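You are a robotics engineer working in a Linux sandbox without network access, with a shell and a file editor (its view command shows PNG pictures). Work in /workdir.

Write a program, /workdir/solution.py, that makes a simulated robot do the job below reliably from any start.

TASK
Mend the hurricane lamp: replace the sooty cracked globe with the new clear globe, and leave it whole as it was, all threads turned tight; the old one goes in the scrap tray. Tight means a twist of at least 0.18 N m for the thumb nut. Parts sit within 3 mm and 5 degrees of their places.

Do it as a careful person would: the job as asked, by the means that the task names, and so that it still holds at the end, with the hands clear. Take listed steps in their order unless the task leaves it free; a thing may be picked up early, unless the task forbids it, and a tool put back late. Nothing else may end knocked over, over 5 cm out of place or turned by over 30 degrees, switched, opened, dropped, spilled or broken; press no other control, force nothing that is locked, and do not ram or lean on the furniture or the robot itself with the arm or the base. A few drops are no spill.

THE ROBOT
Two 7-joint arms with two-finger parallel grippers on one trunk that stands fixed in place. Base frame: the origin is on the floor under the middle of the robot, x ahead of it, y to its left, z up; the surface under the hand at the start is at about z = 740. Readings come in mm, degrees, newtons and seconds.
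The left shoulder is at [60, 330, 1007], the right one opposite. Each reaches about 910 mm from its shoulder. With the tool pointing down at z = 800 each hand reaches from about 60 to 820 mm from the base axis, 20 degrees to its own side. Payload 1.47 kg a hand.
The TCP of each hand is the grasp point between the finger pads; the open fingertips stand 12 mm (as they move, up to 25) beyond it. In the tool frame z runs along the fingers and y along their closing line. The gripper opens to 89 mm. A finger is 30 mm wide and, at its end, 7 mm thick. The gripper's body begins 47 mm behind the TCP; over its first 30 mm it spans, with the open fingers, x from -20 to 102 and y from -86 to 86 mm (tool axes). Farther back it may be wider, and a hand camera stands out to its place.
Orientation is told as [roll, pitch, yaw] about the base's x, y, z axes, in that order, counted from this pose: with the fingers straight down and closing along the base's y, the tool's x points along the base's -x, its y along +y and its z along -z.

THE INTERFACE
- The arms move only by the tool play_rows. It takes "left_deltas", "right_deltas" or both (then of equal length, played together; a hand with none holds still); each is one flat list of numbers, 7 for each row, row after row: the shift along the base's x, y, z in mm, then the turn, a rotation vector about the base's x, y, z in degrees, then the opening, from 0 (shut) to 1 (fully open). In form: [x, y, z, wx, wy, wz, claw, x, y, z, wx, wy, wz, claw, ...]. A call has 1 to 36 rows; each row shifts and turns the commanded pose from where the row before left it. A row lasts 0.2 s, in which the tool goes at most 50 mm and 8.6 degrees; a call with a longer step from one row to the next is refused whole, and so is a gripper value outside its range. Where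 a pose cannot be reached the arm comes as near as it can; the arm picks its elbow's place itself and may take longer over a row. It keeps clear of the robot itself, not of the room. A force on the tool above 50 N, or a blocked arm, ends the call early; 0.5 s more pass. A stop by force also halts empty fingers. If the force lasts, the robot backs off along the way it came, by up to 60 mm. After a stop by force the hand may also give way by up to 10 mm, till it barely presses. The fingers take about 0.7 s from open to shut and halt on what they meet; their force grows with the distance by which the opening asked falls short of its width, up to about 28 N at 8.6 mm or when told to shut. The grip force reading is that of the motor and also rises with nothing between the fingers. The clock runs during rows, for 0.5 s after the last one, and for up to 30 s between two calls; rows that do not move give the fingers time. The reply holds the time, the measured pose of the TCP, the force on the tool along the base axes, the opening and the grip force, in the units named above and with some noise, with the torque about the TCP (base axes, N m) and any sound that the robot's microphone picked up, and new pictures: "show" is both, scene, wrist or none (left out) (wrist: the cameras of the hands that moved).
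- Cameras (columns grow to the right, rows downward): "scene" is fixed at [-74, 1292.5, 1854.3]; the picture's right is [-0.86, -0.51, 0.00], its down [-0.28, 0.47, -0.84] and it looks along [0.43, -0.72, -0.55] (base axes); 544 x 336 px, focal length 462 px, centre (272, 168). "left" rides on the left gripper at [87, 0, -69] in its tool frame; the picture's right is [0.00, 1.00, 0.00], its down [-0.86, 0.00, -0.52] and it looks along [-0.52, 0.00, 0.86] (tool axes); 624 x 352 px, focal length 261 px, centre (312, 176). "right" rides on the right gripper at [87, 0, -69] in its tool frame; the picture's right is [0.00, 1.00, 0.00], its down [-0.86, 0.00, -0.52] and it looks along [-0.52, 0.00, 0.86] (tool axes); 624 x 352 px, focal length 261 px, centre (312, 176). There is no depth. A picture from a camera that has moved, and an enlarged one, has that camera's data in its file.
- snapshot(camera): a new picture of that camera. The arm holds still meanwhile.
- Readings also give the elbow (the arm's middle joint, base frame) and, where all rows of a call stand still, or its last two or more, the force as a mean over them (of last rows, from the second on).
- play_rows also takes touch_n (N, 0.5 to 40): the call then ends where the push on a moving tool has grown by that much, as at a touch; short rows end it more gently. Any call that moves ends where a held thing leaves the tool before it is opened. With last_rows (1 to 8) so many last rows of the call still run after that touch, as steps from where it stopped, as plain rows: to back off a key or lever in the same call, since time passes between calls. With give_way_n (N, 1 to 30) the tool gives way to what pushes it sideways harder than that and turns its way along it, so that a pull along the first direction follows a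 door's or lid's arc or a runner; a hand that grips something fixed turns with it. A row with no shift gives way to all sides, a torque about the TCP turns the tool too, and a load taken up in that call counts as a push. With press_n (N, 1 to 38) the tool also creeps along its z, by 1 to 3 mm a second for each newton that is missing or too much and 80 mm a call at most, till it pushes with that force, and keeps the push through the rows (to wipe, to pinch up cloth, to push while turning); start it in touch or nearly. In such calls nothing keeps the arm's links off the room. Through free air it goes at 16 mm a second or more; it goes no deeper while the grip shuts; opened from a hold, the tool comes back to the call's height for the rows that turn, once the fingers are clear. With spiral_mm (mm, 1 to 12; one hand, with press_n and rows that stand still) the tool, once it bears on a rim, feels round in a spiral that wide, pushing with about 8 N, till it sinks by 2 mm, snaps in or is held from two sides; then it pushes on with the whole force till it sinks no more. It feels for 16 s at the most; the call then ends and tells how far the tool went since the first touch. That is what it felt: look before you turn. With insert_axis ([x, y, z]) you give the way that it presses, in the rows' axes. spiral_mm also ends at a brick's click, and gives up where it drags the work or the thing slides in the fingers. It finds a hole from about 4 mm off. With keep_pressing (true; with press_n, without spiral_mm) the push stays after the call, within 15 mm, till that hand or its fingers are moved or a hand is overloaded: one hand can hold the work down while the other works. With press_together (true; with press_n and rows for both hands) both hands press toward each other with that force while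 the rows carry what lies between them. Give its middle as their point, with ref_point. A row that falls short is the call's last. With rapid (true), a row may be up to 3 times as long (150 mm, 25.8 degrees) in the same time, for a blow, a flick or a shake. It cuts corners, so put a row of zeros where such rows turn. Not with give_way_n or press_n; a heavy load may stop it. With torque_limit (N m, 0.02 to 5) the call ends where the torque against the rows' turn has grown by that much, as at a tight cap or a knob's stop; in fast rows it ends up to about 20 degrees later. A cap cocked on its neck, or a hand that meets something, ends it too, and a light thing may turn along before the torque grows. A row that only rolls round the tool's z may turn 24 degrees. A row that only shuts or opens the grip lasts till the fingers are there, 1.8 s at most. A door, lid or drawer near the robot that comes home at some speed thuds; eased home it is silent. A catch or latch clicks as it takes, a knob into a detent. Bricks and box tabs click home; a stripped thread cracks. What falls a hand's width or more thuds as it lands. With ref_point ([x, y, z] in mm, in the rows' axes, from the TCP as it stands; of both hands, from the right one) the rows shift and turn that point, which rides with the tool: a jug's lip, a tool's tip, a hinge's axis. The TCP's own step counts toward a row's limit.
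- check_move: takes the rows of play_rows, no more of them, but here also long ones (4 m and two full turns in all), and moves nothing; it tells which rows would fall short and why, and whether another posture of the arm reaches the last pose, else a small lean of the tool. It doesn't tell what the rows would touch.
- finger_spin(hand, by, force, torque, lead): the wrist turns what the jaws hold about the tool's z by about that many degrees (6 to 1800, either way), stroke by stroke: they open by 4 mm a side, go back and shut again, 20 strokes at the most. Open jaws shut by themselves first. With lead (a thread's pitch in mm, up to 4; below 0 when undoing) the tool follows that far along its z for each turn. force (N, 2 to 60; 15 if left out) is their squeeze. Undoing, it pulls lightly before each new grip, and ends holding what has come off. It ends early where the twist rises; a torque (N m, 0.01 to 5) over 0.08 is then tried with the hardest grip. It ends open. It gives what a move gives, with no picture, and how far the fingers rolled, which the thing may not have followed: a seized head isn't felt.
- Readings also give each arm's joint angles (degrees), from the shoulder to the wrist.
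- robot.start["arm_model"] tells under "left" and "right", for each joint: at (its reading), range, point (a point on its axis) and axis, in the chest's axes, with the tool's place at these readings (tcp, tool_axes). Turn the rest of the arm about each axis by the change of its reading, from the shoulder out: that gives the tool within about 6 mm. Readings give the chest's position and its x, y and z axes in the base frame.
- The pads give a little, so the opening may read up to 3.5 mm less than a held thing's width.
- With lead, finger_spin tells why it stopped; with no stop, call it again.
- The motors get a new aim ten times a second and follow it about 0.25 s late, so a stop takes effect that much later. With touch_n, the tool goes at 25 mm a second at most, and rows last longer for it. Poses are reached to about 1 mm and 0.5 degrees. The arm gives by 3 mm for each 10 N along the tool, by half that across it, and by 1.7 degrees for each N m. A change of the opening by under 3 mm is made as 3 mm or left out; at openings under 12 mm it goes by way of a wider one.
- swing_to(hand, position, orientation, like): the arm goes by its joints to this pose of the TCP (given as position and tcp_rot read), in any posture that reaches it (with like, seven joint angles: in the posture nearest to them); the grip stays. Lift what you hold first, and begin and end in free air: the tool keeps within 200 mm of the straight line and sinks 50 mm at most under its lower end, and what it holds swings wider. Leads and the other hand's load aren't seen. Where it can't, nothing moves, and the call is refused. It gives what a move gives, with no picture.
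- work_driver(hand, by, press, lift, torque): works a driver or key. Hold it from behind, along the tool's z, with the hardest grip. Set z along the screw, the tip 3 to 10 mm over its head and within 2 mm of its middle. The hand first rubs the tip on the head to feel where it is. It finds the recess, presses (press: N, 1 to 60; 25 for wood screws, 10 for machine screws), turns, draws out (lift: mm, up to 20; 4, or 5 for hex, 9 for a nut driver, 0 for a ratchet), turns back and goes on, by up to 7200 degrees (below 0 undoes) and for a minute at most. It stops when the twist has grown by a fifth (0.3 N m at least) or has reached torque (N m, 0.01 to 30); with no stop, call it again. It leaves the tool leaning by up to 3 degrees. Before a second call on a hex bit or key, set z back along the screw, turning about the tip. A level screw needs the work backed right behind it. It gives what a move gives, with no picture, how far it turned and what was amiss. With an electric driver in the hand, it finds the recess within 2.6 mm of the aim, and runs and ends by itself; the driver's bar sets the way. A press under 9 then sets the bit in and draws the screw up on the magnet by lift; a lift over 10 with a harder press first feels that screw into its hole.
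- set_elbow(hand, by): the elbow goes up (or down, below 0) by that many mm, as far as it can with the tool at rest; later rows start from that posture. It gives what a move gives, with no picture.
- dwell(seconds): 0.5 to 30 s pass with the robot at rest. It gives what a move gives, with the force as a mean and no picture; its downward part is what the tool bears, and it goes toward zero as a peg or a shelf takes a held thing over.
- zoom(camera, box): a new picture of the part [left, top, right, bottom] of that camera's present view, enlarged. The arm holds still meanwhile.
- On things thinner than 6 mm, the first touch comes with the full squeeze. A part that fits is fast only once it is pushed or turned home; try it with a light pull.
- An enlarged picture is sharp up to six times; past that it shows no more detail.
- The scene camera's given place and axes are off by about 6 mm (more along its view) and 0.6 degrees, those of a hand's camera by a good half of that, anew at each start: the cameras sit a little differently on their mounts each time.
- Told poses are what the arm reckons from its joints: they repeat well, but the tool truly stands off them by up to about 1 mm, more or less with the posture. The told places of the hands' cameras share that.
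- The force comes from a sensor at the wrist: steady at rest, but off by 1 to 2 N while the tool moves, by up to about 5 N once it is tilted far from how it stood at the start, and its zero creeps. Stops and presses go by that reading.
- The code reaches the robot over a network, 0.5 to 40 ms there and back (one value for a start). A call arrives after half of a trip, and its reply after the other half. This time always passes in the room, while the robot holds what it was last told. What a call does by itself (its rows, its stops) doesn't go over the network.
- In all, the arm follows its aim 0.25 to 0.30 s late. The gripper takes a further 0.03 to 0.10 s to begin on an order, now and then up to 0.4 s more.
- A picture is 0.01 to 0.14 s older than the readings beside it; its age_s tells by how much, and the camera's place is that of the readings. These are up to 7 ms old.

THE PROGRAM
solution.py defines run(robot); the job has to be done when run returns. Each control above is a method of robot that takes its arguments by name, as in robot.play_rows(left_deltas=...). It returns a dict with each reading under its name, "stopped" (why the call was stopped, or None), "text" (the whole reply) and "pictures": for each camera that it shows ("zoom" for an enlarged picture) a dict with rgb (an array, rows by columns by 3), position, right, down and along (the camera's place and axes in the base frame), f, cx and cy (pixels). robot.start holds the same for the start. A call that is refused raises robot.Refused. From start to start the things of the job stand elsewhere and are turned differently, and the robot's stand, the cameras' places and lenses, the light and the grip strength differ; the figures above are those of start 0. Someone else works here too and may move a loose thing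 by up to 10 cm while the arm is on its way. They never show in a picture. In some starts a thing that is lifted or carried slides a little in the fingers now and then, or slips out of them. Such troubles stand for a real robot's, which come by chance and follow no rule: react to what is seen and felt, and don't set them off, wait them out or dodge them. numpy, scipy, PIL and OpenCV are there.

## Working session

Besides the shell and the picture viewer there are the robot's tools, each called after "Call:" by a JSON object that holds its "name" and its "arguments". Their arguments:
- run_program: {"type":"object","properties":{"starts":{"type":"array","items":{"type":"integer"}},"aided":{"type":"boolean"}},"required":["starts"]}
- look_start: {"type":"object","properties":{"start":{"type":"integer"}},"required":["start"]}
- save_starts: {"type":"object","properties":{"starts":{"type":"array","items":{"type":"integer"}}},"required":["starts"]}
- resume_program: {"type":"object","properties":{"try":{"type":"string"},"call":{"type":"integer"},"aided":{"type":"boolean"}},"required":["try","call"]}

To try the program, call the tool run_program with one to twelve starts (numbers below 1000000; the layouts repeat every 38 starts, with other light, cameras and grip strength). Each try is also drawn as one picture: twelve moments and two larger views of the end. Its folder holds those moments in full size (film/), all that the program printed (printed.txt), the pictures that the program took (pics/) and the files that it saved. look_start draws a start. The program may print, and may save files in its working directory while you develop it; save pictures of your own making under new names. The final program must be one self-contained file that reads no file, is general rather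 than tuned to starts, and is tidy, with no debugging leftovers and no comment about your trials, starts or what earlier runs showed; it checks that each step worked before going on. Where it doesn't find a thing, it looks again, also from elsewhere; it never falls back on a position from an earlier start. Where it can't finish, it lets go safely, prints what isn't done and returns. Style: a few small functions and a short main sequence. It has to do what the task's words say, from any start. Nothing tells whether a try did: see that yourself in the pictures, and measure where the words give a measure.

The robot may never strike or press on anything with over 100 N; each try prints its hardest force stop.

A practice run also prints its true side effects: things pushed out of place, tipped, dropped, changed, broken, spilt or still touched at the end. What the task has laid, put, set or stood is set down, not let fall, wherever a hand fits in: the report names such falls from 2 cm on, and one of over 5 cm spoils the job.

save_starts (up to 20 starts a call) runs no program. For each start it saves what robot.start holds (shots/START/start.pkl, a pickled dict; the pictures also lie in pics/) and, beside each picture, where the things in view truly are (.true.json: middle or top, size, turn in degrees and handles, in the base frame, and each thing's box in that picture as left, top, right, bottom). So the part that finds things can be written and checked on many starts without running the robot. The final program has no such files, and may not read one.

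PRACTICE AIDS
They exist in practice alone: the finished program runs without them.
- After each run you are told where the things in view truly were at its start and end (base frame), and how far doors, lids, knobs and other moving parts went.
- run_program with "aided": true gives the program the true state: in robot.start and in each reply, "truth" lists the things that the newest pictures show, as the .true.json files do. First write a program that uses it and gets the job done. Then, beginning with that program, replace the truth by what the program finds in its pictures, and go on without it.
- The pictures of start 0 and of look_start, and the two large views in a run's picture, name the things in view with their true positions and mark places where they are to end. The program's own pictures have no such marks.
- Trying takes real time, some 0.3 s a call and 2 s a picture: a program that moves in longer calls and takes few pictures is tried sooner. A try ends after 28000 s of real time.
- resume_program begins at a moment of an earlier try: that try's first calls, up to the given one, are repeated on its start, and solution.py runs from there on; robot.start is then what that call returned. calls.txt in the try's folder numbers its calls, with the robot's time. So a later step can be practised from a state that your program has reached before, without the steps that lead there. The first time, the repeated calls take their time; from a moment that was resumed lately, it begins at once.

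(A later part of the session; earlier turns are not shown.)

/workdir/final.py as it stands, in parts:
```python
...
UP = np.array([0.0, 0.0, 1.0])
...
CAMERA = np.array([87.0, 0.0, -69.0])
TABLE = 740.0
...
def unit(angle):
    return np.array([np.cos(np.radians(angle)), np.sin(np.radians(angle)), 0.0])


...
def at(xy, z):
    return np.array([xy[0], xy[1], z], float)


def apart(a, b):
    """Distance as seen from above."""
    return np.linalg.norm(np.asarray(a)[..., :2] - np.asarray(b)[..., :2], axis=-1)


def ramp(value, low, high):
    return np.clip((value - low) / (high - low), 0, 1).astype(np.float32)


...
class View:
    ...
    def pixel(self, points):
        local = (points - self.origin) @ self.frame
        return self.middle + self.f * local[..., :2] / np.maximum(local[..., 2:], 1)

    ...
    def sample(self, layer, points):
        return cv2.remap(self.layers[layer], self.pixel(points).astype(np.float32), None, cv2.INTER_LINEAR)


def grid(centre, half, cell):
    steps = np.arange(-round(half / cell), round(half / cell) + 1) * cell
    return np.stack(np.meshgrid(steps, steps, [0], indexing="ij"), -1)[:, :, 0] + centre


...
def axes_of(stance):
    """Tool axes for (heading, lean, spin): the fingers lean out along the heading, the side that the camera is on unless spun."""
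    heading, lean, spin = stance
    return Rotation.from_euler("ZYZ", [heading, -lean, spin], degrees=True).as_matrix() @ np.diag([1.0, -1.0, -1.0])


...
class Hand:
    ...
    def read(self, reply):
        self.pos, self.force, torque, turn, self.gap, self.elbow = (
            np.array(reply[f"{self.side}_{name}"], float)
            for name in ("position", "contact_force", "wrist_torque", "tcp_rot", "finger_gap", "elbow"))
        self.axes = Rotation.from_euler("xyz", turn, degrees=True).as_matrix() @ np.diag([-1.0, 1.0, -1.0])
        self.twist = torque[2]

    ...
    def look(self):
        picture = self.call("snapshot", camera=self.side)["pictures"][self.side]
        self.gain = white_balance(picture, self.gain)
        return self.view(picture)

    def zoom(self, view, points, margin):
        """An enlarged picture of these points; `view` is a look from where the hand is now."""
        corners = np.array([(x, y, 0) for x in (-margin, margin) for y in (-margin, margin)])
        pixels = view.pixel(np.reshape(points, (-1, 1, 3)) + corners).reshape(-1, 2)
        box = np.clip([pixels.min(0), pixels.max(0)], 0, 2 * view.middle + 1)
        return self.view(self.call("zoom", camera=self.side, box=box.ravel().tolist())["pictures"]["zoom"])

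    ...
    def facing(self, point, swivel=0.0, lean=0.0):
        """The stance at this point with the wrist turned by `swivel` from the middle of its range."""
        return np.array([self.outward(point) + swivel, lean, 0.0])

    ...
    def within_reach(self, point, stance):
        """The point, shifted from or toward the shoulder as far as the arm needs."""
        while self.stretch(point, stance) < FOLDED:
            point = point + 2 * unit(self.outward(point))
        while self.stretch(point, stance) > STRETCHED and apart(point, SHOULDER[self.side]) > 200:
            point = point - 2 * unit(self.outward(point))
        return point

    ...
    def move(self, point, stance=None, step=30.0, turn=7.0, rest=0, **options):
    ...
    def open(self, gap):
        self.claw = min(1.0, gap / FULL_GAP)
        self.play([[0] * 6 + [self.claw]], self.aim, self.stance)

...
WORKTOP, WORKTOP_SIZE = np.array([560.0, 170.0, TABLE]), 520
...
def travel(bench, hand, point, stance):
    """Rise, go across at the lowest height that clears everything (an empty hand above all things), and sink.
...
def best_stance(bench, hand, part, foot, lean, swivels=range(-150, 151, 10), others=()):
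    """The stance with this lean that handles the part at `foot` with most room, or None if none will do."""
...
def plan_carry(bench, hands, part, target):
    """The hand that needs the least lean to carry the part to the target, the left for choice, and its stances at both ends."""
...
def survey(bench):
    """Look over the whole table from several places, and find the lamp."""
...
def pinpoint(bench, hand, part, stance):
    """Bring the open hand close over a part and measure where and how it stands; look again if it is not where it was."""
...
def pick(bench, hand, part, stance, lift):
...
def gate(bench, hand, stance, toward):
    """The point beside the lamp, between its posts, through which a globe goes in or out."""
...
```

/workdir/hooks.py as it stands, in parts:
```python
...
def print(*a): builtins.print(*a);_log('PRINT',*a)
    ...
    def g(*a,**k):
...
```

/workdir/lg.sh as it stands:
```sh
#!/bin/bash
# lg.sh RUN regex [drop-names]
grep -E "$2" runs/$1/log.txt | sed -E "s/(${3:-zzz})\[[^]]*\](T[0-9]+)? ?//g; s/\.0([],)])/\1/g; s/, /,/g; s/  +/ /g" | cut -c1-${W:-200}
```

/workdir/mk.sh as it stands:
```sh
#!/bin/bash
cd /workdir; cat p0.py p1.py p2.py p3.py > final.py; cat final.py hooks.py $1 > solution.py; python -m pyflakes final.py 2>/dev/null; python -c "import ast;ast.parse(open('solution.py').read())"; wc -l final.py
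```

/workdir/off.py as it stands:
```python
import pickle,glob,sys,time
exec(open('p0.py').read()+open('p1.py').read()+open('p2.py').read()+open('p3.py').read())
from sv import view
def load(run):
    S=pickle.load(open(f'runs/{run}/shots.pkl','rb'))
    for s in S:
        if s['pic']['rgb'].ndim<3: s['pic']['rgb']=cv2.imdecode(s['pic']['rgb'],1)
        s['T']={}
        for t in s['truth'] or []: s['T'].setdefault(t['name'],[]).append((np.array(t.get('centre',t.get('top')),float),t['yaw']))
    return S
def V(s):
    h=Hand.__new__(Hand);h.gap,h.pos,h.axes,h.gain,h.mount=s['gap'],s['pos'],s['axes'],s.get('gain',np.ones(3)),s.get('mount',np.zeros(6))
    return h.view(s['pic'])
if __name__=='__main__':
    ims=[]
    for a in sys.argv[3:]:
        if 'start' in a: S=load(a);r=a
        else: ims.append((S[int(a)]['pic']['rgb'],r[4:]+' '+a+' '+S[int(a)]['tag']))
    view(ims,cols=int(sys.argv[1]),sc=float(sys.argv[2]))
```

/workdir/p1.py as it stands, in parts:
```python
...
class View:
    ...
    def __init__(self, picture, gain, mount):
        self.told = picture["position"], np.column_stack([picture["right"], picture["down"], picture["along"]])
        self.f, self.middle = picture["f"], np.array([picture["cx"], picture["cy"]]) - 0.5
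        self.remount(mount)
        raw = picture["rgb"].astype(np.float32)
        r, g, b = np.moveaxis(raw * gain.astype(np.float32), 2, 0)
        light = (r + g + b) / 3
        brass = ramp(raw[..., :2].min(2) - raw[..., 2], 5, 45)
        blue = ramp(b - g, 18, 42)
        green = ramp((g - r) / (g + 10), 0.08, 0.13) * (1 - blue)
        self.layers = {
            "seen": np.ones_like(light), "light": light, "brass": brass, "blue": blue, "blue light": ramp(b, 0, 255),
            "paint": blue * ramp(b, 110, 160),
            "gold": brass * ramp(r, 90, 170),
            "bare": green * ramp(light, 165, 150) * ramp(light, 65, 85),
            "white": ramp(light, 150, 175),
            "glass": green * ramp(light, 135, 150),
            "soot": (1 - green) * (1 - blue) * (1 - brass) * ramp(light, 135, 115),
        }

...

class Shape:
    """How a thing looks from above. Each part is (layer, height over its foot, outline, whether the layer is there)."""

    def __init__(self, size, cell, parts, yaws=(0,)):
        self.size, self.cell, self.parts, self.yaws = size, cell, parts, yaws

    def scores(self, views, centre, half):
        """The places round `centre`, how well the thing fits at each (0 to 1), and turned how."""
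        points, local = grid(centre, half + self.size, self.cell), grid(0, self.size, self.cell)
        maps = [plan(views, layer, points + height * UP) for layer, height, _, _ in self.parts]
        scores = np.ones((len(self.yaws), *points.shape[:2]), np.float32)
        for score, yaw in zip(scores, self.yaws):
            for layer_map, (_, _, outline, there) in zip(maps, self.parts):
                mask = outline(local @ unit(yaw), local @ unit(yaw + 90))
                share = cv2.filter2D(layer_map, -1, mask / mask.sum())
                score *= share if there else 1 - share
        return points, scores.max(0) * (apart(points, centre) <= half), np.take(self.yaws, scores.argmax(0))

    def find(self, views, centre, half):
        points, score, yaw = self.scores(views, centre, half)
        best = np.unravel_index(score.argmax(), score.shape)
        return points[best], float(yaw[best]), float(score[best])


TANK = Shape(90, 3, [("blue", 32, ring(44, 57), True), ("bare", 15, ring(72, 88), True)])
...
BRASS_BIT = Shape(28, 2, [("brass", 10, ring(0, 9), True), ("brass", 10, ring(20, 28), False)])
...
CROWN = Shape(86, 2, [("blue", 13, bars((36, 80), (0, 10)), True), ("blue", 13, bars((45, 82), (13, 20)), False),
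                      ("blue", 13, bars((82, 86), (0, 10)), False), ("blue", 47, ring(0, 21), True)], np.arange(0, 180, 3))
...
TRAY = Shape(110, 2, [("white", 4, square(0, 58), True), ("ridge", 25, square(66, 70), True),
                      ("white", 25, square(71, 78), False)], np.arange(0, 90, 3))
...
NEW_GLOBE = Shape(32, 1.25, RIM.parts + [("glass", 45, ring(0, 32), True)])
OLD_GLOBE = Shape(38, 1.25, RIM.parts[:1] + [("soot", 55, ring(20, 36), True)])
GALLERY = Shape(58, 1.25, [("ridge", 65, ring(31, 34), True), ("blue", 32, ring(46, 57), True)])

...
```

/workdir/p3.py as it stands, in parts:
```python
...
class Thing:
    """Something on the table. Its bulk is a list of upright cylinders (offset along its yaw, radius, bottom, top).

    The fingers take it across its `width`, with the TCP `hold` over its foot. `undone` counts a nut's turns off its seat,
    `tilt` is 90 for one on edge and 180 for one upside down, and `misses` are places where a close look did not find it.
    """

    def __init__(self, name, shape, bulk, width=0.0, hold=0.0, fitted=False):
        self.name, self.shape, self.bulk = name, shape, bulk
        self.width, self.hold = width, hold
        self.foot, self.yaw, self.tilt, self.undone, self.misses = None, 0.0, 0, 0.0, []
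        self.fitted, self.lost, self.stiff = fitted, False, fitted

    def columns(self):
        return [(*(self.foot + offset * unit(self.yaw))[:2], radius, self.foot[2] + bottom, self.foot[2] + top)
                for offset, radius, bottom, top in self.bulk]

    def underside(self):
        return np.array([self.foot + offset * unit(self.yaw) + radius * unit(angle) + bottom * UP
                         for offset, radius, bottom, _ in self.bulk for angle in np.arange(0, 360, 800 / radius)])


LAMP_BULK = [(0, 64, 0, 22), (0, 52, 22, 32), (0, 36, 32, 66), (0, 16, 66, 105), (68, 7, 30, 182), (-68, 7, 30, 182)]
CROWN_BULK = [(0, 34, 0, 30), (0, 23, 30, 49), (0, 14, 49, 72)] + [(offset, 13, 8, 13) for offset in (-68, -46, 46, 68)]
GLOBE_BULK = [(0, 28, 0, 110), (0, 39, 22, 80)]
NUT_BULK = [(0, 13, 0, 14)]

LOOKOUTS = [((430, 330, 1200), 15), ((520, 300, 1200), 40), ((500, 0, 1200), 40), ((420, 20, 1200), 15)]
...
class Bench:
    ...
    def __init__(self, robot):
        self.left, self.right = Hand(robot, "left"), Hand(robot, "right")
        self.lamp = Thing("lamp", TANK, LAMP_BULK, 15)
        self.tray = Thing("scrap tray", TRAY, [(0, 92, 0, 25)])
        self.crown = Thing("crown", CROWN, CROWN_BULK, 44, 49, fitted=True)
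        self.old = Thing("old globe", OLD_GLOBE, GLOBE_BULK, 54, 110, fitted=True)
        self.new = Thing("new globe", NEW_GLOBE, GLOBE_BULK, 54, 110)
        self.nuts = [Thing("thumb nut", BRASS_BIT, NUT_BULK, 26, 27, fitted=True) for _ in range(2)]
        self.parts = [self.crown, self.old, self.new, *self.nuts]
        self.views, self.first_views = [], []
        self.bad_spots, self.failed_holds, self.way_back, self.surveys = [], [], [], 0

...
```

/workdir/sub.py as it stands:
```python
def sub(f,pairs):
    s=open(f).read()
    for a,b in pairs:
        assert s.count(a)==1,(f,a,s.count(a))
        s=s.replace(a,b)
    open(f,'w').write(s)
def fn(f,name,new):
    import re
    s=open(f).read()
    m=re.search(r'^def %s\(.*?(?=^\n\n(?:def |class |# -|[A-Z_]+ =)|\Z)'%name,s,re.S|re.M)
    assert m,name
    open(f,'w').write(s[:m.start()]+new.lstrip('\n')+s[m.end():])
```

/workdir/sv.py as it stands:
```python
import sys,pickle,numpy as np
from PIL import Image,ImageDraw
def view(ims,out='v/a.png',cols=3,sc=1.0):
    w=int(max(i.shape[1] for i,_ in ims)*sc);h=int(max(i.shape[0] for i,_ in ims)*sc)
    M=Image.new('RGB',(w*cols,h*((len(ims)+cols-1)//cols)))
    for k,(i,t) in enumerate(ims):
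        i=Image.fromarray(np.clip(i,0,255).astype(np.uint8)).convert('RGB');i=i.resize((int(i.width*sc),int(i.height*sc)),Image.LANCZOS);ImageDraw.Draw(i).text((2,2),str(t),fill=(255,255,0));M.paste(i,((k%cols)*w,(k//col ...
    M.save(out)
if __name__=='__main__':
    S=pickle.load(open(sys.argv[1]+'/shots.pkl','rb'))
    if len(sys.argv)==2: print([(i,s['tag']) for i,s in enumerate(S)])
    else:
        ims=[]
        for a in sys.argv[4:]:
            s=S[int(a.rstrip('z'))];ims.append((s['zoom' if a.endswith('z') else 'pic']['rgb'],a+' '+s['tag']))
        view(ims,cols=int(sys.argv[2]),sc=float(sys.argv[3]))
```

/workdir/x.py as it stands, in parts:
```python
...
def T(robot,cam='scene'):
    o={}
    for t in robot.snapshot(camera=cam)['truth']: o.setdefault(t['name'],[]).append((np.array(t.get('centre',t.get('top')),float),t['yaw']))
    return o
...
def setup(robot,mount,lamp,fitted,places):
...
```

```bash
cd /workdir; ./mk.sh; python off.py 2 1 040_start121 27 28 29 30; W=200 ./lg.sh 040_start121 'PIC' 'tank|clear|crown|tray|nut' | sed -n 28,60p
```

```text
1303 final.py
 424.2 PIC 27 call 266 snapshot sooty[536,-67,777,-139]T101
 425.7 PIC 28 call 268 snapshot sooty[536,-67,777,-139]T101
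 428.5 PIC 29 call 270 snapshot sooty[536,-67,777,-139]T101
 429.9 PIC 30 call 272 snapshot sooty[536,-67,777,-139]T101
 455.9 PIC 31 call 277 snapshot sooty[536,-67,777,-139]T101
 472.7 PIC 32 call 288 snapshot sooty[536,-67,777,-139]T101
 474.1 PIC 33 call 290 snapshot sooty[536,-67,777,-139]T101
 476.9 PIC 34 call 292 snapshot sooty[536,-67,777,-139]T101
 479.1 PIC 35 call 294 snapshot sooty[536,-67,777,-139]T101
 505.0 PIC 36 call 305 snapshot sooty[536,-67,777,-139]T101
 506.4 PIC 37 call 307 snapshot sooty[536,-67,777,-139]T101
 509.2 PIC 38 call 309 snapshot sooty[536,-67,777,-139]T101
 510.6 PIC 39 call 311 snapshot sooty[536,-67,777,-139]T101
 536.9 PIC 40 call 316 snapshot sooty[536,-67,777,-139]T101
 553.4 PIC 41 call 327 snapshot sooty[536,-67,777,-139]T101
 554.8 PIC 42 call 329 snapshot sooty[536,-67,777,-139]T101
 557.6 PIC 43 call 331 snapshot sooty[536,-67,777,-139]T101
 559.2 PIC 44 call 333 snapshot sooty[536,-67,777,-139]T101
 582.8 PIC 45 call 344 snapshot sooty[536,-67,777,-139]T101
 584.2 PIC 46 call 346 snapshot sooty[536,-67,777,-139]T101
 587.0 PIC 47 call 348 snapshot sooty[536,-67,777,-139]T101
 588.6 PIC 48 call 350 snapshot sooty[536,-67,777,-139]T101
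 613.8 PIC 49 call 361 snapshot sooty[536,-67,777,-139]T101
 616.0 PIC 50 call 363 snapshot sooty[536,-67,777,-139]T101
 618.8 PIC 51 call 365 snapshot sooty[536,-67,777,-139]T101
 620.2 PIC 52 call 367 snapshot sooty[536,-67,777,-139]T101
 646.2 PIC 53 call 372 snapshot sooty[536,-67,777,-139]T101
```

View /workdir/v/a.png

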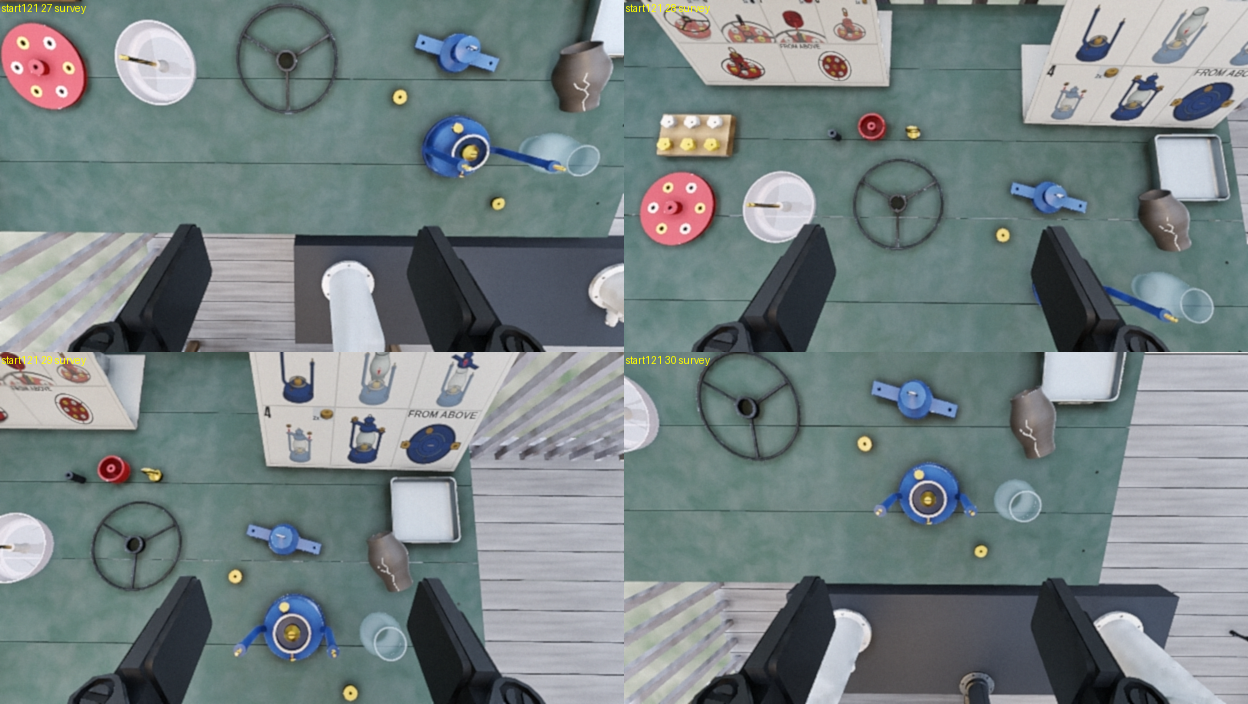

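```bash
cd /workdir; grep -E "mount|misfit" runs/040_start121/log.txt | head -2; python - <<'EOF'
from off import *
S=load('040_start121');print(S[30]['mount'],S[30]['gain'],[t for t in S[30]['truth'] if 'globe' in t['name']])
EOF
cat > e1.py <<'EOF'

@experiment
def run(robot):
    S=pickle.load(open('/workdir/runs/040_start121/shots.pkl','rb')) if 0 else None
    b=setup(robot,MOUNT,(401,124,-90),[],dict(crown=(580,150,-105),old=(536,-67),new=(397,-43),n0=(501,249),n1=(278,11),tray=(646,-150)))
    h=b.left;h.stance=np.array([0,15,0.])
    for lean,z,hd in((16,300,-40),(25,260,10),(0,240,-40)):
        st=np.array([hd,lean,0.]);p=at((536,-67),740+z)-axes_of(st)@CAMERA
        p=h.within_reach(p,st)
        travel(b,h,p,st);v=h.look();h.zoom(v,at((536,-67),777),75)
EOF
python - <<'EOF'
from off import *
S=load('040_start121')
s=open('e1.py').read().replace('MOUNT',str(np.round(S[30]['mount'],3).tolist()));open('e1.py','w').write(s)
EOF
cat exp.py e1.py > x.py; ./mk.sh x.py
```

```text
[ 1.09351034  0.30280464  1.01022989 -0.10277973 -0.20160566 -0.22536188] [1.         1.03225806 1.04132231] [{'name': 'clear globe', 'centre': [397.0, -43.0, 795.0], 'size': [77.0, 77.0, 110.0], 'yaw': 18.0, 'tilt': 0, 'foot_top_z': [740.0, 850.0]}, {'name': 'sooty cracked globe', 'centre': [536.0, -67.0, 777.0], 'size': [77.0, 77.0, 110.0], 'yaw': -139.0, 'tilt': 101, 'foot_top_z': [727.0, 828.0]}]
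1303 final.py
```

Call:
{"name": "resume_program", "arguments": {"try": "040_start121", "call": 272, "aided": true}}

```text
start 121: the program ran to its end; ended at 456 s after 19 calls; force stops 0; side effects: hurr globe old is still touched; picture: runs/042_start121/film.png
truly, at the start (base frame, mm): lamp tank middle [398.0, 123.0, 831.0], turned -94.0 degrees; clear globe middle [397.0, -43.0, 795.0], turned 18.0 degrees; lamp crown middle [398.0, 123.0, 934.0], turned -94.0 degrees; thumb nut middle [402.0, 191.0, 918.0], turned -94.0 degrees; thumb nut middle [393.0, 55.0, 918.0], turned -94.0 degrees; sooty cracked globe middle [398.0, 123.0, 851.0], turned -94.0 degrees; scrap tray top [646.0, -149.0, 744.0], turned -89.0 degrees; scrap tray middle [646.0, -149.0, 752.0], turned -89.0 degrees
truly, at the end (base frame, mm): lamp tank middle [401.0, 124.0, 831.0], turned -90.0 degrees; clear globe middle [397.0, -43.0, 795.0], turned 18.0 degrees; lamp crown middle [579.0, 150.0, 776.0], turned -105.0 degrees; thumb nut middle [501.0, 249.0, 747.0], turned -76.0 degrees; thumb nut middle [278.0, 11.0, 747.0], turned -106.0 degrees; sooty cracked globe middle [359.0, -480.0, 1038.0], turned -169.0 degrees; scrap tray top [646.0, -149.0, 744.0], turned -89.0 degrees; scrap tray middle [646.0, -149.0, 752.0], turned -89.0 degrees; leaflet middle [839.0, -19.0, 873.0], turned -91.0 degrees
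```

```bash
cd /workdir; grep -B3 -A1 "> scrap_old_globe" runs/040_start116/log.txt | cut -c1-200; grep -A4 "> scrap_old_globe" runs/040_start116/log.txt | grep PIC | cut -c1-220; awk '$2>=340 && $2<=375' runs/040_start116/calls.txt | tr '\n' ';'; python - <<'EOF'
from off import *
S=load('040_start116');print(np.round(S[-1]['mount'],3).tolist())
EOF
```

```text
 357.2    > set_down L [700.0, 330.0, 740.0] [30.0, 0.0, 0.0]
 370.2     creep L [699.71, 329.95, 809.4] -> None pos [699.0, 329.5, 808.0] F [-0.9, 0.3, -1.3] tw -0.01 gap 42.9 J [10, 44, -13, 82, 11, 56, 24]
 374.8     lower L [699.71, 329.95, 788.4] -> -0.601 pos [699.8, 329.3, 787.8] F [-0.8, 0.6, -0.3] tw -0.01 gap 42.9 J [10, 46, -13, 82, 11, 54, 24]
 377.2  > scrap_old_globe 
 377.2   plan_carry (L,R) old globe [524.0, -16.0, 744.0] -> (L,[-24.17, 0.0, 0.0],[-36.71, 0.0, 0.0])
 384.9    PIC 25 call 240 snapshot tank[582,199,831,-67] clear[544,-197,795,33] crown[699,329,776,-56] nut[421,149,747,-45] nut[439,269,747,21] sooty[583,198,851,-67] tray[522,-14,752,-103]
215 341.6 s play_rows;216 342.6 s play_rows;217 343.9 s play_rows;218 345.7 s play_rows;219 347.7 s play_rows;220 347.7 s snapshot;221 347.8 s zoom;222 349.2 s play_rows;223 350.0 s play_rows;224 350.8 s play_rows;225 351.9 s play_rows;226 353.9 s play_rows;227 355.6 s play_rows;228 357.2 s play_rows;229 359.1 s play_rows;230 361.7 s play_rows;231 369.4 s play_rows;232 370.2 s play_rows;233 374.8 s play_rows;[0.481, -2.589, 2.311, -0.146, 0.001, -0.197]
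```

```bash
cd /workdir; cat > e1.py <<'EOF'

def lay(b,h,g,spot,hd):
    st=np.array([hd,55,0.])
    p=at(spot,TABLE+95)
    travel(b,h,p+40*UP,st)
    h.move(p-50*UP,step=2,touch_n=2)
    h.load=None;h.open(88);h.move(h.aim-50*h.axes[:,2]+30*UP,step=10)
    g.foot=at(spot,TABLE)
@experiment
def run(robot):
    b=setup(robot,[0.481, -2.589, 2.311, -0.146, 0.001, -0.197],(582,199,-67),['old'],dict(crown=(699,329,-56),new=(544,-197),n0=(421,149),n1=(439,269),tray=(522,-14)))
    h=b.left;h.open(60)
    _,st,_=plan_carry(b,[h],b.new,b.new.foot)
    pinpoint(b,h,b.new,st);pick(b,h,b.new,st,12)
    lay(b,h,b.new,(670,40),-25)
    st=best_stance(b,h,b.old,b.old.foot,0)
    pinpoint(b,h,b.old,st);pick(b,h,b.old,st,70)
    h.move(gate(b,h,st,np.array([400,0,0.])),step=15)
    lay(b,h,b.old,(400,-20),-100)
    survey(b)
    t=T(robot,'left');print(t)
    for n in('clear globe','sooty cracked globe'):
        c=t[n][0][0]
        st=h.facing(c,0,16);p=h.within_reach(at(c,740+260)-axes_of(st)@CAMERA,st)
        travel(b,h,p,st);v=h.look();h.zoom(v,at(c,777),75)
EOF
cat exp.py e1.py > x.py; ./mk.sh x.py
```

```text
1303 final.py
```

Call:
{"name": "resume_program", "arguments": {"try": "040_start116", "call": 235, "aided": true}}

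```text
start 116: the program ran to its end; ended at 477 s after 63 calls; force stops 0; side effects: none; picture: runs/043_start116/film.png
truly, at the start (base frame, mm): lamp tank middle [584.0, 201.0, 831.0], turned -71.0 degrees; clear globe middle [544.0, -197.0, 795.0], turned 33.0 degrees; lamp crown middle [584.0, 201.0, 934.0], turned -71.0 degrees; thumb nut middle [562.0, 265.0, 918.0], turned -71.0 degrees; thumb nut middle [607.0, 136.0, 918.0], turned -71.0 degrees; sooty cracked globe middle [584.0, 201.0, 851.0], turned -71.0 degrees; scrap tray top [522.0, -14.0, 744.0], turned -103.0 degrees; scrap tray middle [522.0, -14.0, 752.0], turned -103.0 degrees
truly, at the end (base frame, mm): lamp tank middle [582.0, 199.0, 831.0], turned -67.0 degrees; clear globe middle [689.0, 126.0, 776.0], turned -92.0 degrees; lamp crown middle [699.0, 329.0, 776.0], turned -56.0 degrees; thumb nut middle [421.0, 149.0, 747.0], turned -45.0 degrees; thumb nut middle [439.0, 269.0, 747.0], turned 21.0 degrees; sooty cracked globe middle [405.0, -22.0, 777.0], turned 156.0 degrees; scrap tray top [522.0, -14.0, 744.0], turned -103.0 degrees; scrap tray middle [522.0, -14.0, 752.0], turned -103.0 degrees
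{'lamp tank': [(array([582., 199., 831.]), -67.0)], 'clear globe': [(array([689., 126., 776.]), -92.0)], 'lamp crown': [(array([699., 329., 776.]), -56.0)], 'thumb nut': [(array([421., 149., 747.]), -45.0), (array([439., 269., 747.]), 21.0)], 'sooty cracked globe': [(array([405., -22., 777.]), 156.0)], 'scrap tray': [(array([522., -14., 744.]), -103.0)]}
```

```bash
cd /workdir; W=200 ./lg.sh 043_start116 'PIC' 'tank|crown|tray|nut'; python off.py 2 1 043_start116 4 5 6 9 10 12
```

```text
 390.8 PIC 0 call 6 snapshot clear[544,-197,795,33] sooty[583,198,851,-67] 
 390.8 PIC 1 call 7 zoom 
 413.5 PIC 2 call 22 snapshot clear[689,126,776,-92]T101 sooty[583,198,851,-67] 
 453.4 PIC 3 call 42 snapshot clear[689,126,776,-92]T101 sooty[405,-22,777,156]T102
 454.8 PIC 4 call 44 snapshot clear[689,126,776,-92]T101 sooty[405,-22,777,156]T102
 457.6 PIC 5 call 46 snapshot clear[689,126,776,-92]T101 sooty[405,-22,777,156]T102
 459.1 PIC 6 call 48 snapshot clear[689,126,776,-92]T101 sooty[405,-22,777,156]T102
 468.4 PIC 7 call 52 snapshot clear[689,126,776,-92]T101 sooty[405,-22,777,156]T102 
 468.4 PIC 8 call 53 zoom 
 477.2 PIC 9 call 57 snapshot clear[689,126,776,-92]T101 sooty[405,-22,777,156]T102 
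 477.2 PIC 10 call 58 zoom Traceback (most recent call last):
  File "/workdir/off.py", line 18, in <module>
    else: ims.append((S[int(a)]['pic']['rgb'],r[4:]+' '+a+' '+S[int(a)]['tag']))
                      ~^^^^^^^^
IndexError: list index out of range
```

View /workdir/v/a.png

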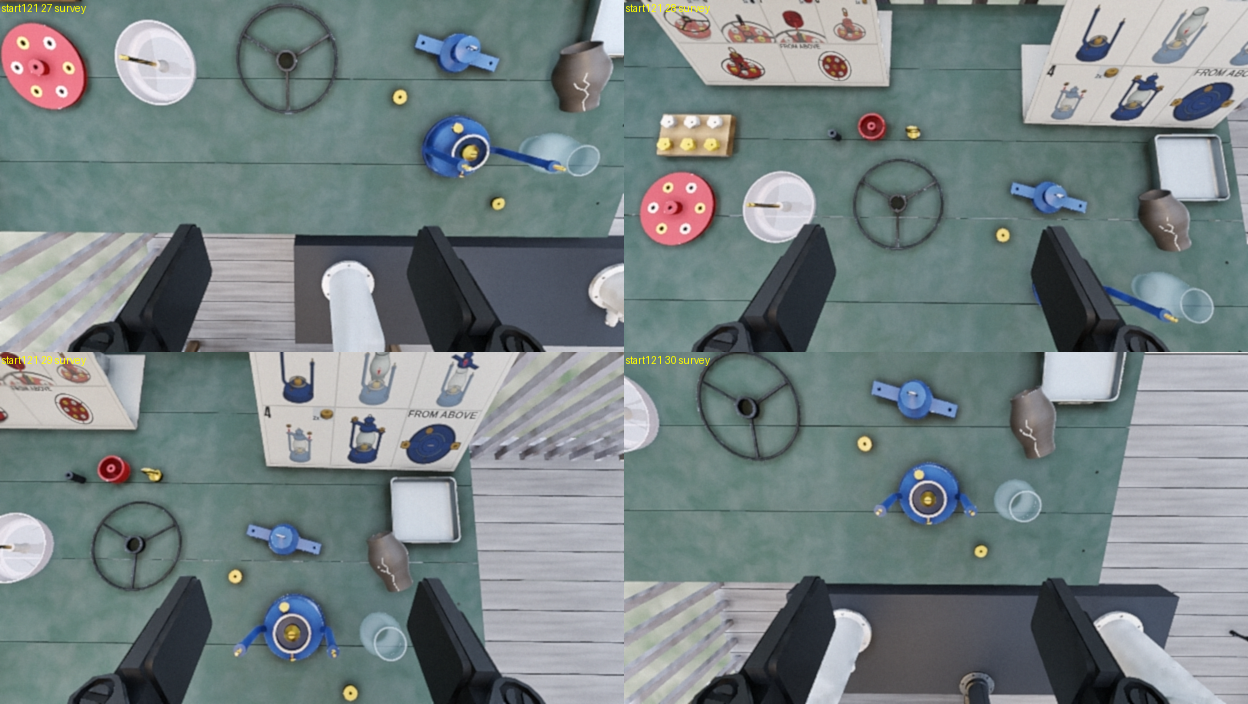

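```bash
cd /workdir; python - <<'EOF'
from off import *
from PIL import Image
S=load('043_start116')
rows=[]
for i,c,l in((7,(689,126),'glass'),(9,(405,-22),'soot')):
    v=V(S[i]);P=grid(at(c,777),80,0.4)
    px=v.pixel(P).astype(np.float32)
    rgb=cv2.remap(S[i]['pic']['rgb'],px,None,cv2.INTER_LINEAR)
    m=(255*v.sample(l,P)).astype(np.uint8);b=(255*v.sample('bare',P)).astype(np.uint8)
    rows.append(np.hstack([rgb,np.dstack([m]*3),np.dstack([b]*3)]))
top=np.hstack([cv2.resize(S[i]['pic']['rgb'],(601,339)) for i in(5,6)]);top=np.pad(top,((0,0),(0,1),(0,0)))
Image.fromarray(np.vstack([top]+rows)).save('v/a.png')
EOF
```

```text
(no output)
```

View /workdir/v/a.png

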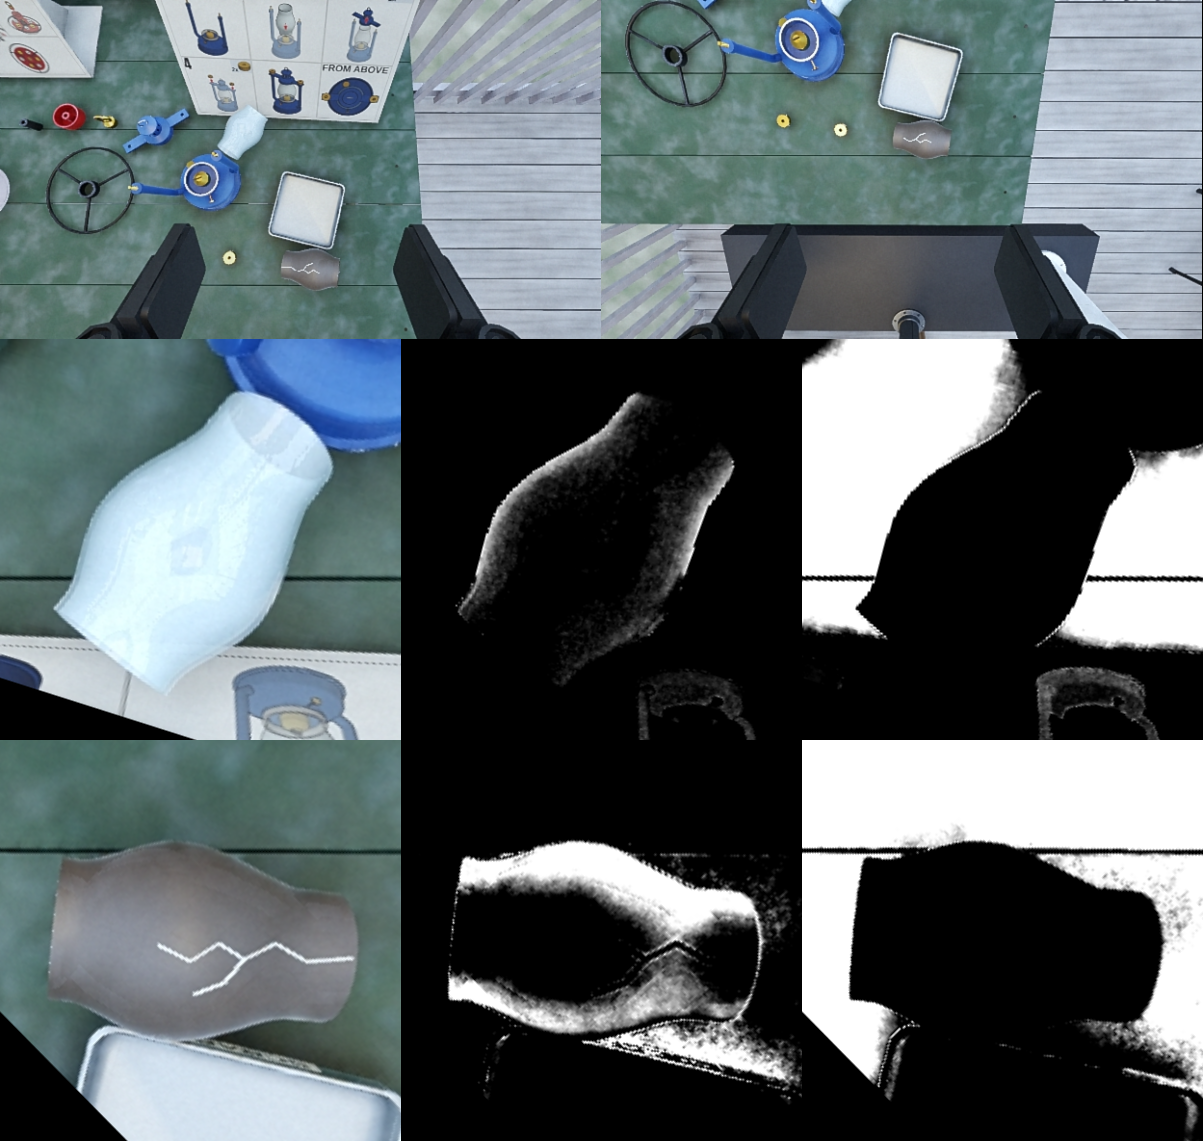

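```bash
cd /workdir; for f in 0 1 2 3; do cp p$f.py p${f}_v4.py; done; python - <<'EOF'
from sub import *
sub('p1.py',[('''        green = ramp((g - r) / (g + 10), 0.08, 0.13) * (1 - blue)
''','''        green = ramp((g - r) / (g + 10), 0.08, 0.13) * (1 - blue)
        grey = (1 - green) * (1 - blue) * (1 - brass)
'''),
('''            "soot": (1 - green) * (1 - blue) * (1 - brass) * ramp(light, 135, 115),
''','''            "lit glass": (1 - blue) * ramp(b - r, 15, 28) * ramp(light, 135, 150),
            "soot": grey * ramp(light, 135, 115),
            "lit soot": grey * ramp(light, 180, 165) * ramp(b - r, 15, 5),
'''),
('''class Shape:''','''def vase(inner, outer):
    """A band round the outline of a globe on its side, counted from its neck, which points along the first axis."""
    def outline(u, v):
        beyond = np.maximum(abs(u + 48) - 58, abs(v) - np.interp(u, [-96, -74, -57, -38, -16], [28, 36, 38.5, 34, 27]))
        return (inner <= beyond) & (beyond < outer)
    return outline


class Shape:'''),
('''GALLERY =''','''NEW_FALLEN, OLD_FALLEN = (Shape(118, 2, [(layer, 35, vase(-16, -1), True), (layer, 35, vase(2, 10), False)], np.arange(0, 360, 6))
                          for layer in ("lit glass", "lit soot"))
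GALLERY =''')])
EOF
cat > t6.py <<'EOF'
from off import *
def surveys(S):
    idx=[i for i,s in enumerate(S) if s['tag'].endswith('survey')]
    return [idx[k:k+4] for k in range(0,len(idx),4)]
def rep(run,last=True):
    S=load(run)
    for ids in surveys(S)[-1:] if last else surveys(S):
        for i in ids: S[i]['mount']=S[-1]['mount']
        vs=[V(S[i]) for i in ids];T={}
        for i in ids:
            for t in S[i]['truth'] or []: T[t['name']]=t
        o=run+' '
        for nm,shs in(('clear globe',(NEW_GLOBE,NEW_FALLEN)),('sooty cracked globe',(OLD_GLOBE,OLD_FALLEN))):
            t=T.get(nm)
            if not t: continue
            o+='| %s %s T%d '%(nm[:5],[round(x) for x in t['centre']],t['tilt'])
            for sh in shs:
                p,y,s=sh.find(vs,WORKTOP,WORKTOP_SIZE)
                if sh is shs[1]: p=p-48*unit(y)
                o+=' %.2f@%d%s'%(s,apart(p,t['centre']),'/%d'%y if sh is shs[1] else '')
        print(o,flush=True)
if __name__=='__main__':
    for r in sys.argv[1:]: rep(r)
EOF
time python t6.py 043_start116 040_start121; python - <<'EOF'
from off import *
S=load('043_start116')
for i,c,sh in((7,(689,126),NEW_FALLEN),(9,(405,-22),OLD_FALLEN)):
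    p,y,s=sh.find([V(S[i])],at(c,740),110);print(p-48*unit(y),y,s,Shape(sh.size,sh.cell,sh.parts,y+180+np.arange(-12,13,6)).find([V(S[i])],at(c,740),110))
EOF
```

```text
043_start116 | clear [689, 126, 776] T101  0.14@597 0.60@2/144| sooty [405, -22, 777] T102  0.36@467 0.75@0/84
040_start121 | clear [397, -43, 795] T0  0.75@1 0.53@231/258| sooty [536, -67, 777] T101  0.30@591 0.75@0/198
[689.83281573 123.78630789 740.        ] 144.0 0.5456105470657349 (array([731.,  98., 740.]), 324.0, 0.5111839175224304)
[403.98263376 -21.73705098 740.        ] 84.0 0.7693778276443481 (array([403., -70., 740.]), 264.0, 0.6165050268173218)
real	0m14.150s
user	0m13.745s
sys	0m0.788s
```

```bash
cd /workdir; python - <<'EOF'
from sub import *
sub('p1.py',[('''            "lit glass": (1 - blue) * ramp(b - r, 15, 28) * ramp(light, 135, 150),
''','''            "lit glass": (1 - blue) * ramp(b - r, 0, 12) * ramp(light, 135, 150),
'''),
('''NEW_FALLEN, OLD_FALLEN = (Shape(118, 2, [(layer, 35, vase(-16, -1), True), (layer, 35, vase(2, 10), False)], np.arange(0, 360, 6))
                          for layer in ("lit glass", "lit soot"))
''','''NEW_FALLEN, OLD_FALLEN = (Shape(116, 2, [(layer, 35, vase(-40, -7), True), (layer, 35, vase(-7, -1), True),
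                                         ("bare", 35, vase(1, 7), True)], np.arange(0, 360, 6))
                          for layer in ("lit glass", "lit soot"))
''')])
EOF
time python t6.py 043_start116 040_start121; python - <<'EOF'
from off import *
S=load('043_start116')
for i,c,sh in((7,(689,126),NEW_FALLEN),(9,(405,-22),OLD_FALLEN)):
    p,y,s=sh.find([V(S[i])],at(c,740),110);print(p-48*unit(y),y,s,Shape(sh.size,sh.cell,sh.parts,y+180+np.arange(-12,13,6)).find([V(S[i])],at(c,740),110))
EOF
export OMP_NUM_THREADS=1; ls runs | grep -E "^0(36|38|40)" | xargs -P2 -n6 python t6.py | sed -E 's/\[[^]]*\]//g; s#/[0-9]+##g'
```

```text
043_start116 | clear [689, 126, 776] T101  0.14@597 0.23@2/138| sooty [405, -22, 777] T102  0.36@467 0.35@0/84
040_start121 | clear [397, -43, 795] T0  0.75@1 0.35@762/264| sooty [536, -67, 777] T101  0.30@591 0.41@4/204
[699.32904838 114.11826911 740.        ] 318.0 0.22571787238121033 (array([653., 156., 740.]), 498.0, 0.21023744344711304)
[403.98263376 -21.73705098 740.        ] 84.0 0.3936203122138977 (array([397., -70., 740.]), 264.0, 0.28274235129356384)
036_start102 | clear  T0  0.69@1 0.36@25| sooty  T0  0.33@426 0.23@368
036_start78 | clear  T0  0.72@1 0.47@24| sooty  T0  0.28@464 0.19@324
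036_start112 | clear  T0  0.15@27 0.23@464| sooty  T0  0.74@3 0.19@658
036_start80 | clear  T0  0.70@1 0.36@762| sooty  T0  0.35@308 0.20@443
036_start41 | clear  T0  0.09@475 0.25@504| sooty  T0  0.66@3 0.14@644
036_start81 | clear  T0  0.10@2 0.30@493| sooty  T0  0.70@1 0.23@680
036_start84 | clear  T0  0.92@3 0.37@609| sooty  T0  0.30@519 0.23@447
036_start45 | clear  T0  0.62@2 0.35@726| sooty  T0  0.34@355 0.15@489
036_start86 | clear  T0  0.59@0 0.25@19| sooty  T0  0.35@531 0.24@391
036_start76 | clear  T0  0.06@586 0.31@553| sooty  T0  0.65@7 0.20@606
036_start87 | clear  T0  0.76@1 0.31@795| sooty  T0  0.39@367 0.20@475
036_start77 | clear  T0  0.56@4 0.37@676| sooty  T0  0.33@456 0.21@354
038_start100 | clear  T0  0.45@1 0.27@21| sooty  T0  0.34@484 0.21@432
038_start92 | clear  T0  0.09@12 0.23@373| sooty  T0  0.79@1 0.22@660
038_start101 | clear  T0  0.64@1 0.31@24| sooty  T0  0.30@393 0.22@537
038_start94 | clear  T0  0.08@12 0.23@582| sooty  T0  0.83@3 0.23@641
038_start103 | clear  T0  0.11@42 0.23@454| sooty  T0  0.70@3 0.17@638
038_start96 | clear  T0  0.54@2 0.40@758| sooty  T0  0.29@511 0.23@430
038_start88 | clear  T0  0.54@1 0.28@20| sooty  T0  0.34@449 0.19@413
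038_start97 | clear  T0  0.55@2 0.39@721| sooty  T0  0.29@457 0.19@385
038_start90 | clear  T0  0.56@1 0.36@22| sooty  T0  0.34@432 0.21@469
038_start98 | clear  T0  0.79@0 0.32@26| sooty  T0  0.75@3 0.21@551
038_start99 | clear  T0  0.37@1 0.38@687| sooty  T0  0.35@538 0.17@411
038_start91 | clear  T0  0.66@1 0.37@23| sooty  T0  0.39@340 0.25@354
040_start120 | clear  T0  0.62@1 0.30@699| sooty  T0  0.35@548 0.22@412
040_start114 | clear  T0  0.82@2 0.29@774| sooty  T0  0.67@5 0.16@603
040_start121 | clear  T0  0.75@1 0.35@762| sooty  T101  0.30@591 0.41@4
040_start115 | clear  T0  0.13@10 0.28@483| sooty  T0  0.76@2 0.16@562
040_start122 | clear  T0  0.07@348 0.28@672| sooty  T0  0.86@0 0.23@641
040_start116 | clear  T0  0.76@2 0.45@28| sooty  T0  0.36@448 0.17@323
040_start117 | clear  T0  0.06@560 0.27@447| sooty  T0  0.80@1 0.17@643
040_start123 | clear  T0  0.58@2 0.26@4| sooty  T0  0.31@496 0.26@304
040_start118 | clear  T0  0.63@3 0.32@24| sooty  T0  0.34@307 0.21@448
040_start124 | clear  T0  0.63@1 0.34@20| sooty  T0  0.37@531 0.24@469
040_start119 | clear  T0  0.69@2 0.37@769| sooty  T0  0.89@1 0.28@532
040_start141 | clear  T0  0.61@2 0.38@25| sooty  T0  0.30@597 0.17@432
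real	0m18.154s
user	0m17.720s
sys	0m0.804s
```

```bash
cd /workdir; python - <<'EOF'
from sub import *
sub('p1.py',[('''            "lit glass": (1 - blue) * ramp(b - r, 0, 12) * ramp(light, 135, 150),
''','''            "lit glass": (1 - blue) * ramp(b - r, 8, 20) * ramp(light, 135, 150),
'''),
('''NEW_FALLEN, OLD_FALLEN = (Shape(116, 2, [(layer, 35, vase(-40, -7), True), (layer, 35, vase(-7, -1), True),
                                         ("bare", 35, vase(1, 7), True)], np.arange(0, 360, 6))
''','''NEW_FALLEN, OLD_FALLEN = (Shape(118, 2, [(layer, 35, vase(-14, -1), True), (layer, 35, vase(2, 9), False)], np.arange(0, 360, 6))
''')])
EOF
python t6.py 043_start116 040_start121; python - <<'EOF'
from off import *
from PIL import Image
S=load('043_start116');rows=[]
for i,c,sh,l in((7,(689,126),NEW_FALLEN,'lit glass'),(9,(405,-22),OLD_FALLEN,'lit soot')):
    v=V(S[i]);p,y,s=sh.find([v],at(c,740),110);print(p-48*unit(y),y,s,Shape(sh.size,sh.cell,sh.parts,y+180+np.arange(-12,13,6)).find([v],at(c,740),110))
    P=grid(at(c,775),80,0.4);m=(255*v.sample(l,P)).astype(np.uint8);im=np.dstack([m]*3)
    L=P-at(p,775);im[vase(-0.3,0.3)(L@unit(y),L@unit(y+90))]=(255,0,0);rows.append(im)
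Image.fromarray(np.hstack(rows)).save('v/a.png')
EOF
```

```text
043_start116 | clear [689, 126, 776] T101  0.14@597 0.56@2/144| sooty [405, -22, 777] T102  0.36@467 0.75@0/84
040_start121 | clear [397, -43, 795] T0  0.75@1 0.55@230/264| sooty [536, -67, 777] T101  0.30@591 0.73@0/198
[687.83281573 125.78630789 740.        ] 144.0 0.47346532344818115 (array([719.,  86., 740.]), 312.0, 0.4555596113204956)
[403.98263376 -21.73705098 740.        ] 84.0 0.7784563302993774 (array([401., -70., 740.]), 264.0, 0.6049755811691284)
```

View /workdir/v/a.png

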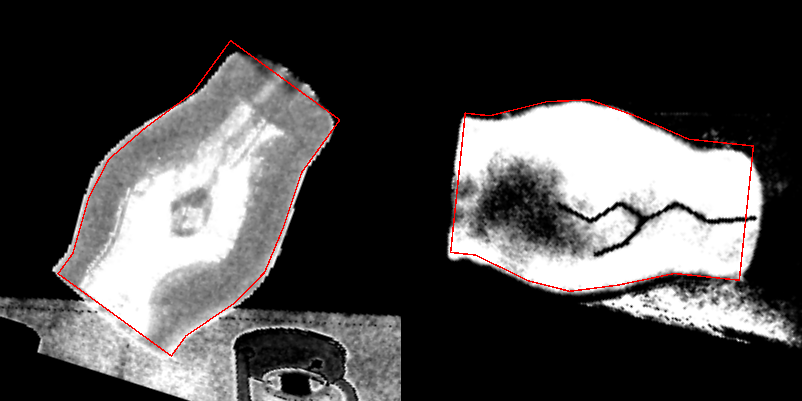

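```bash
cd /workdir; python - <<'EOF'
from sub import *
sub('p1.py',[('''            "lit glass": (1 - blue) * ramp(b - r, 8, 20) * ramp(light, 135, 150),
''','''            "lit glass": ramp(g - r, 8, 16) * ramp(b - g, 55, 40) * ramp(b, 150, 170),
''')])
sub('p3.py',[('''    """Something on the table. Its bulk is a list of upright cylinders (offset along its yaw, radius, bottom, top).

    The fingers take it across its `width`, with the TCP `hold` over its foot. `undone` counts a nut's turns off its seat,
    `tilt` is 90 for one on edge and 180 for one upside down, and `misses` are places where a close look did not find it.
    """

    def __init__(self, name, shape, bulk, width=0.0, hold=0.0, fitted=False):
        self.name, self.shape, self.bulk = name, shape, bulk
        self.width, self.hold = width, hold
        self.foot, self.yaw, self.tilt, self.undone, self.misses = None, 0.0, 0, 0.0, []
        self.fitted, self.lost, self.stiff = fitted, False, fitted
''','''    """Something on the table, which the fingers take across its `width`.

    Its forms are the ways in which it may rest, each with its shape, its bulk as upright cylinders (offset along its yaw,
    radius, bottom, top), and how far over its foot the TCP holds it. `undone` counts a nut's turns off its seat, `tilt`
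    is 90 for one on edge and 180 for one upside down, and `misses` are places where a close look did not find it.
    """

    def __init__(self, name, width, *forms, fitted=False):
        self.name, self.width, self.forms = name, width, forms
        self.shape, self.bulk, self.hold = forms[0]
        self.foot, self.yaw, self.tilt, self.undone, self.misses = None, 0.0, 0, 0.0, []
        self.fitted, self.lost, self.stiff = fitted, False, fitted
'''),
('''NUT_BULK = [(0, 13, 0, 14)]
''','''FALLEN_BULK = [(-12, 28, 0, 58), (-57, 39, 0, 77), (-82, 32, 0, 77)]
NUT_BULK = [(0, 13, 0, 14)]
'''),
('''        self.lamp = Thing("lamp", TANK, LAMP_BULK, 15)
        self.tray = Thing("scrap tray", TRAY, [(0, 92, 0, 25)])
        self.crown = Thing("crown", CROWN, CROWN_BULK, 44, 49, fitted=True)
        self.old = Thing("old globe", OLD_GLOBE, GLOBE_BULK, 54, 110, fitted=True)
        self.new = Thing("new globe", NEW_GLOBE, GLOBE_BULK, 54, 110)
        self.nuts = [Thing("thumb nut", BRASS_BIT, NUT_BULK, 26, 27, fitted=True) for _ in range(2)]
''','''        self.lamp = Thing("lamp", 15, (TANK, LAMP_BULK, None))
        self.tray = Thing("scrap tray", None, (TRAY, TRAY_BULK, None))
        self.crown = Thing("crown", 44, (CROWN, CROWN_BULK, 49), fitted=True)
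        self.old = Thing("old globe", 54, (OLD_GLOBE, GLOBE_BULK, 110), (OLD_FALLEN, FALLEN_BULK, 29), fitted=True)
        self.new = Thing("new globe", 54, (NEW_GLOBE, GLOBE_BULK, 110), (NEW_FALLEN, FALLEN_BULK, 29))
        self.nuts = [Thing("thumb nut", 26, (BRASS_BIT, NUT_BULK, 27), fitted=True) for _ in range(2)]
'''),
('''CROWN_BULK = [''','''TRAY_BULK = [(0, 72, 0, 25)] + [(46 * complex(u, v), 30, 0, 25) for u in (-1, 1) for v in (-1, 1)]
CROWN_BULK = ['''),
])
EOF
grep -n "bulk" p3.py | cut -c1-170
```

```text
7:    Its forms are the ways in which it may rest, each with its shape, its bulk as upright cylinders (offset along its yaw,
14:        self.shape, self.bulk, self.hold = forms[0]
20:                for offset, radius, bottom, top in self.bulk]
24:                         for offset, radius, bottom, _ in self.bulk for angle in np.arange(0, 360, 800 / radius)])
120:    if part.bulk is GLOBE_BULK:
133:        lifted = point + (GLOBE_LIFT * UP + 20 * unit(hand.outward(foot)) if part.bulk is GLOBE_BULK else 15 * UP)
163:    room = np.minimum(free, known) - part.bulk[0][1]
```

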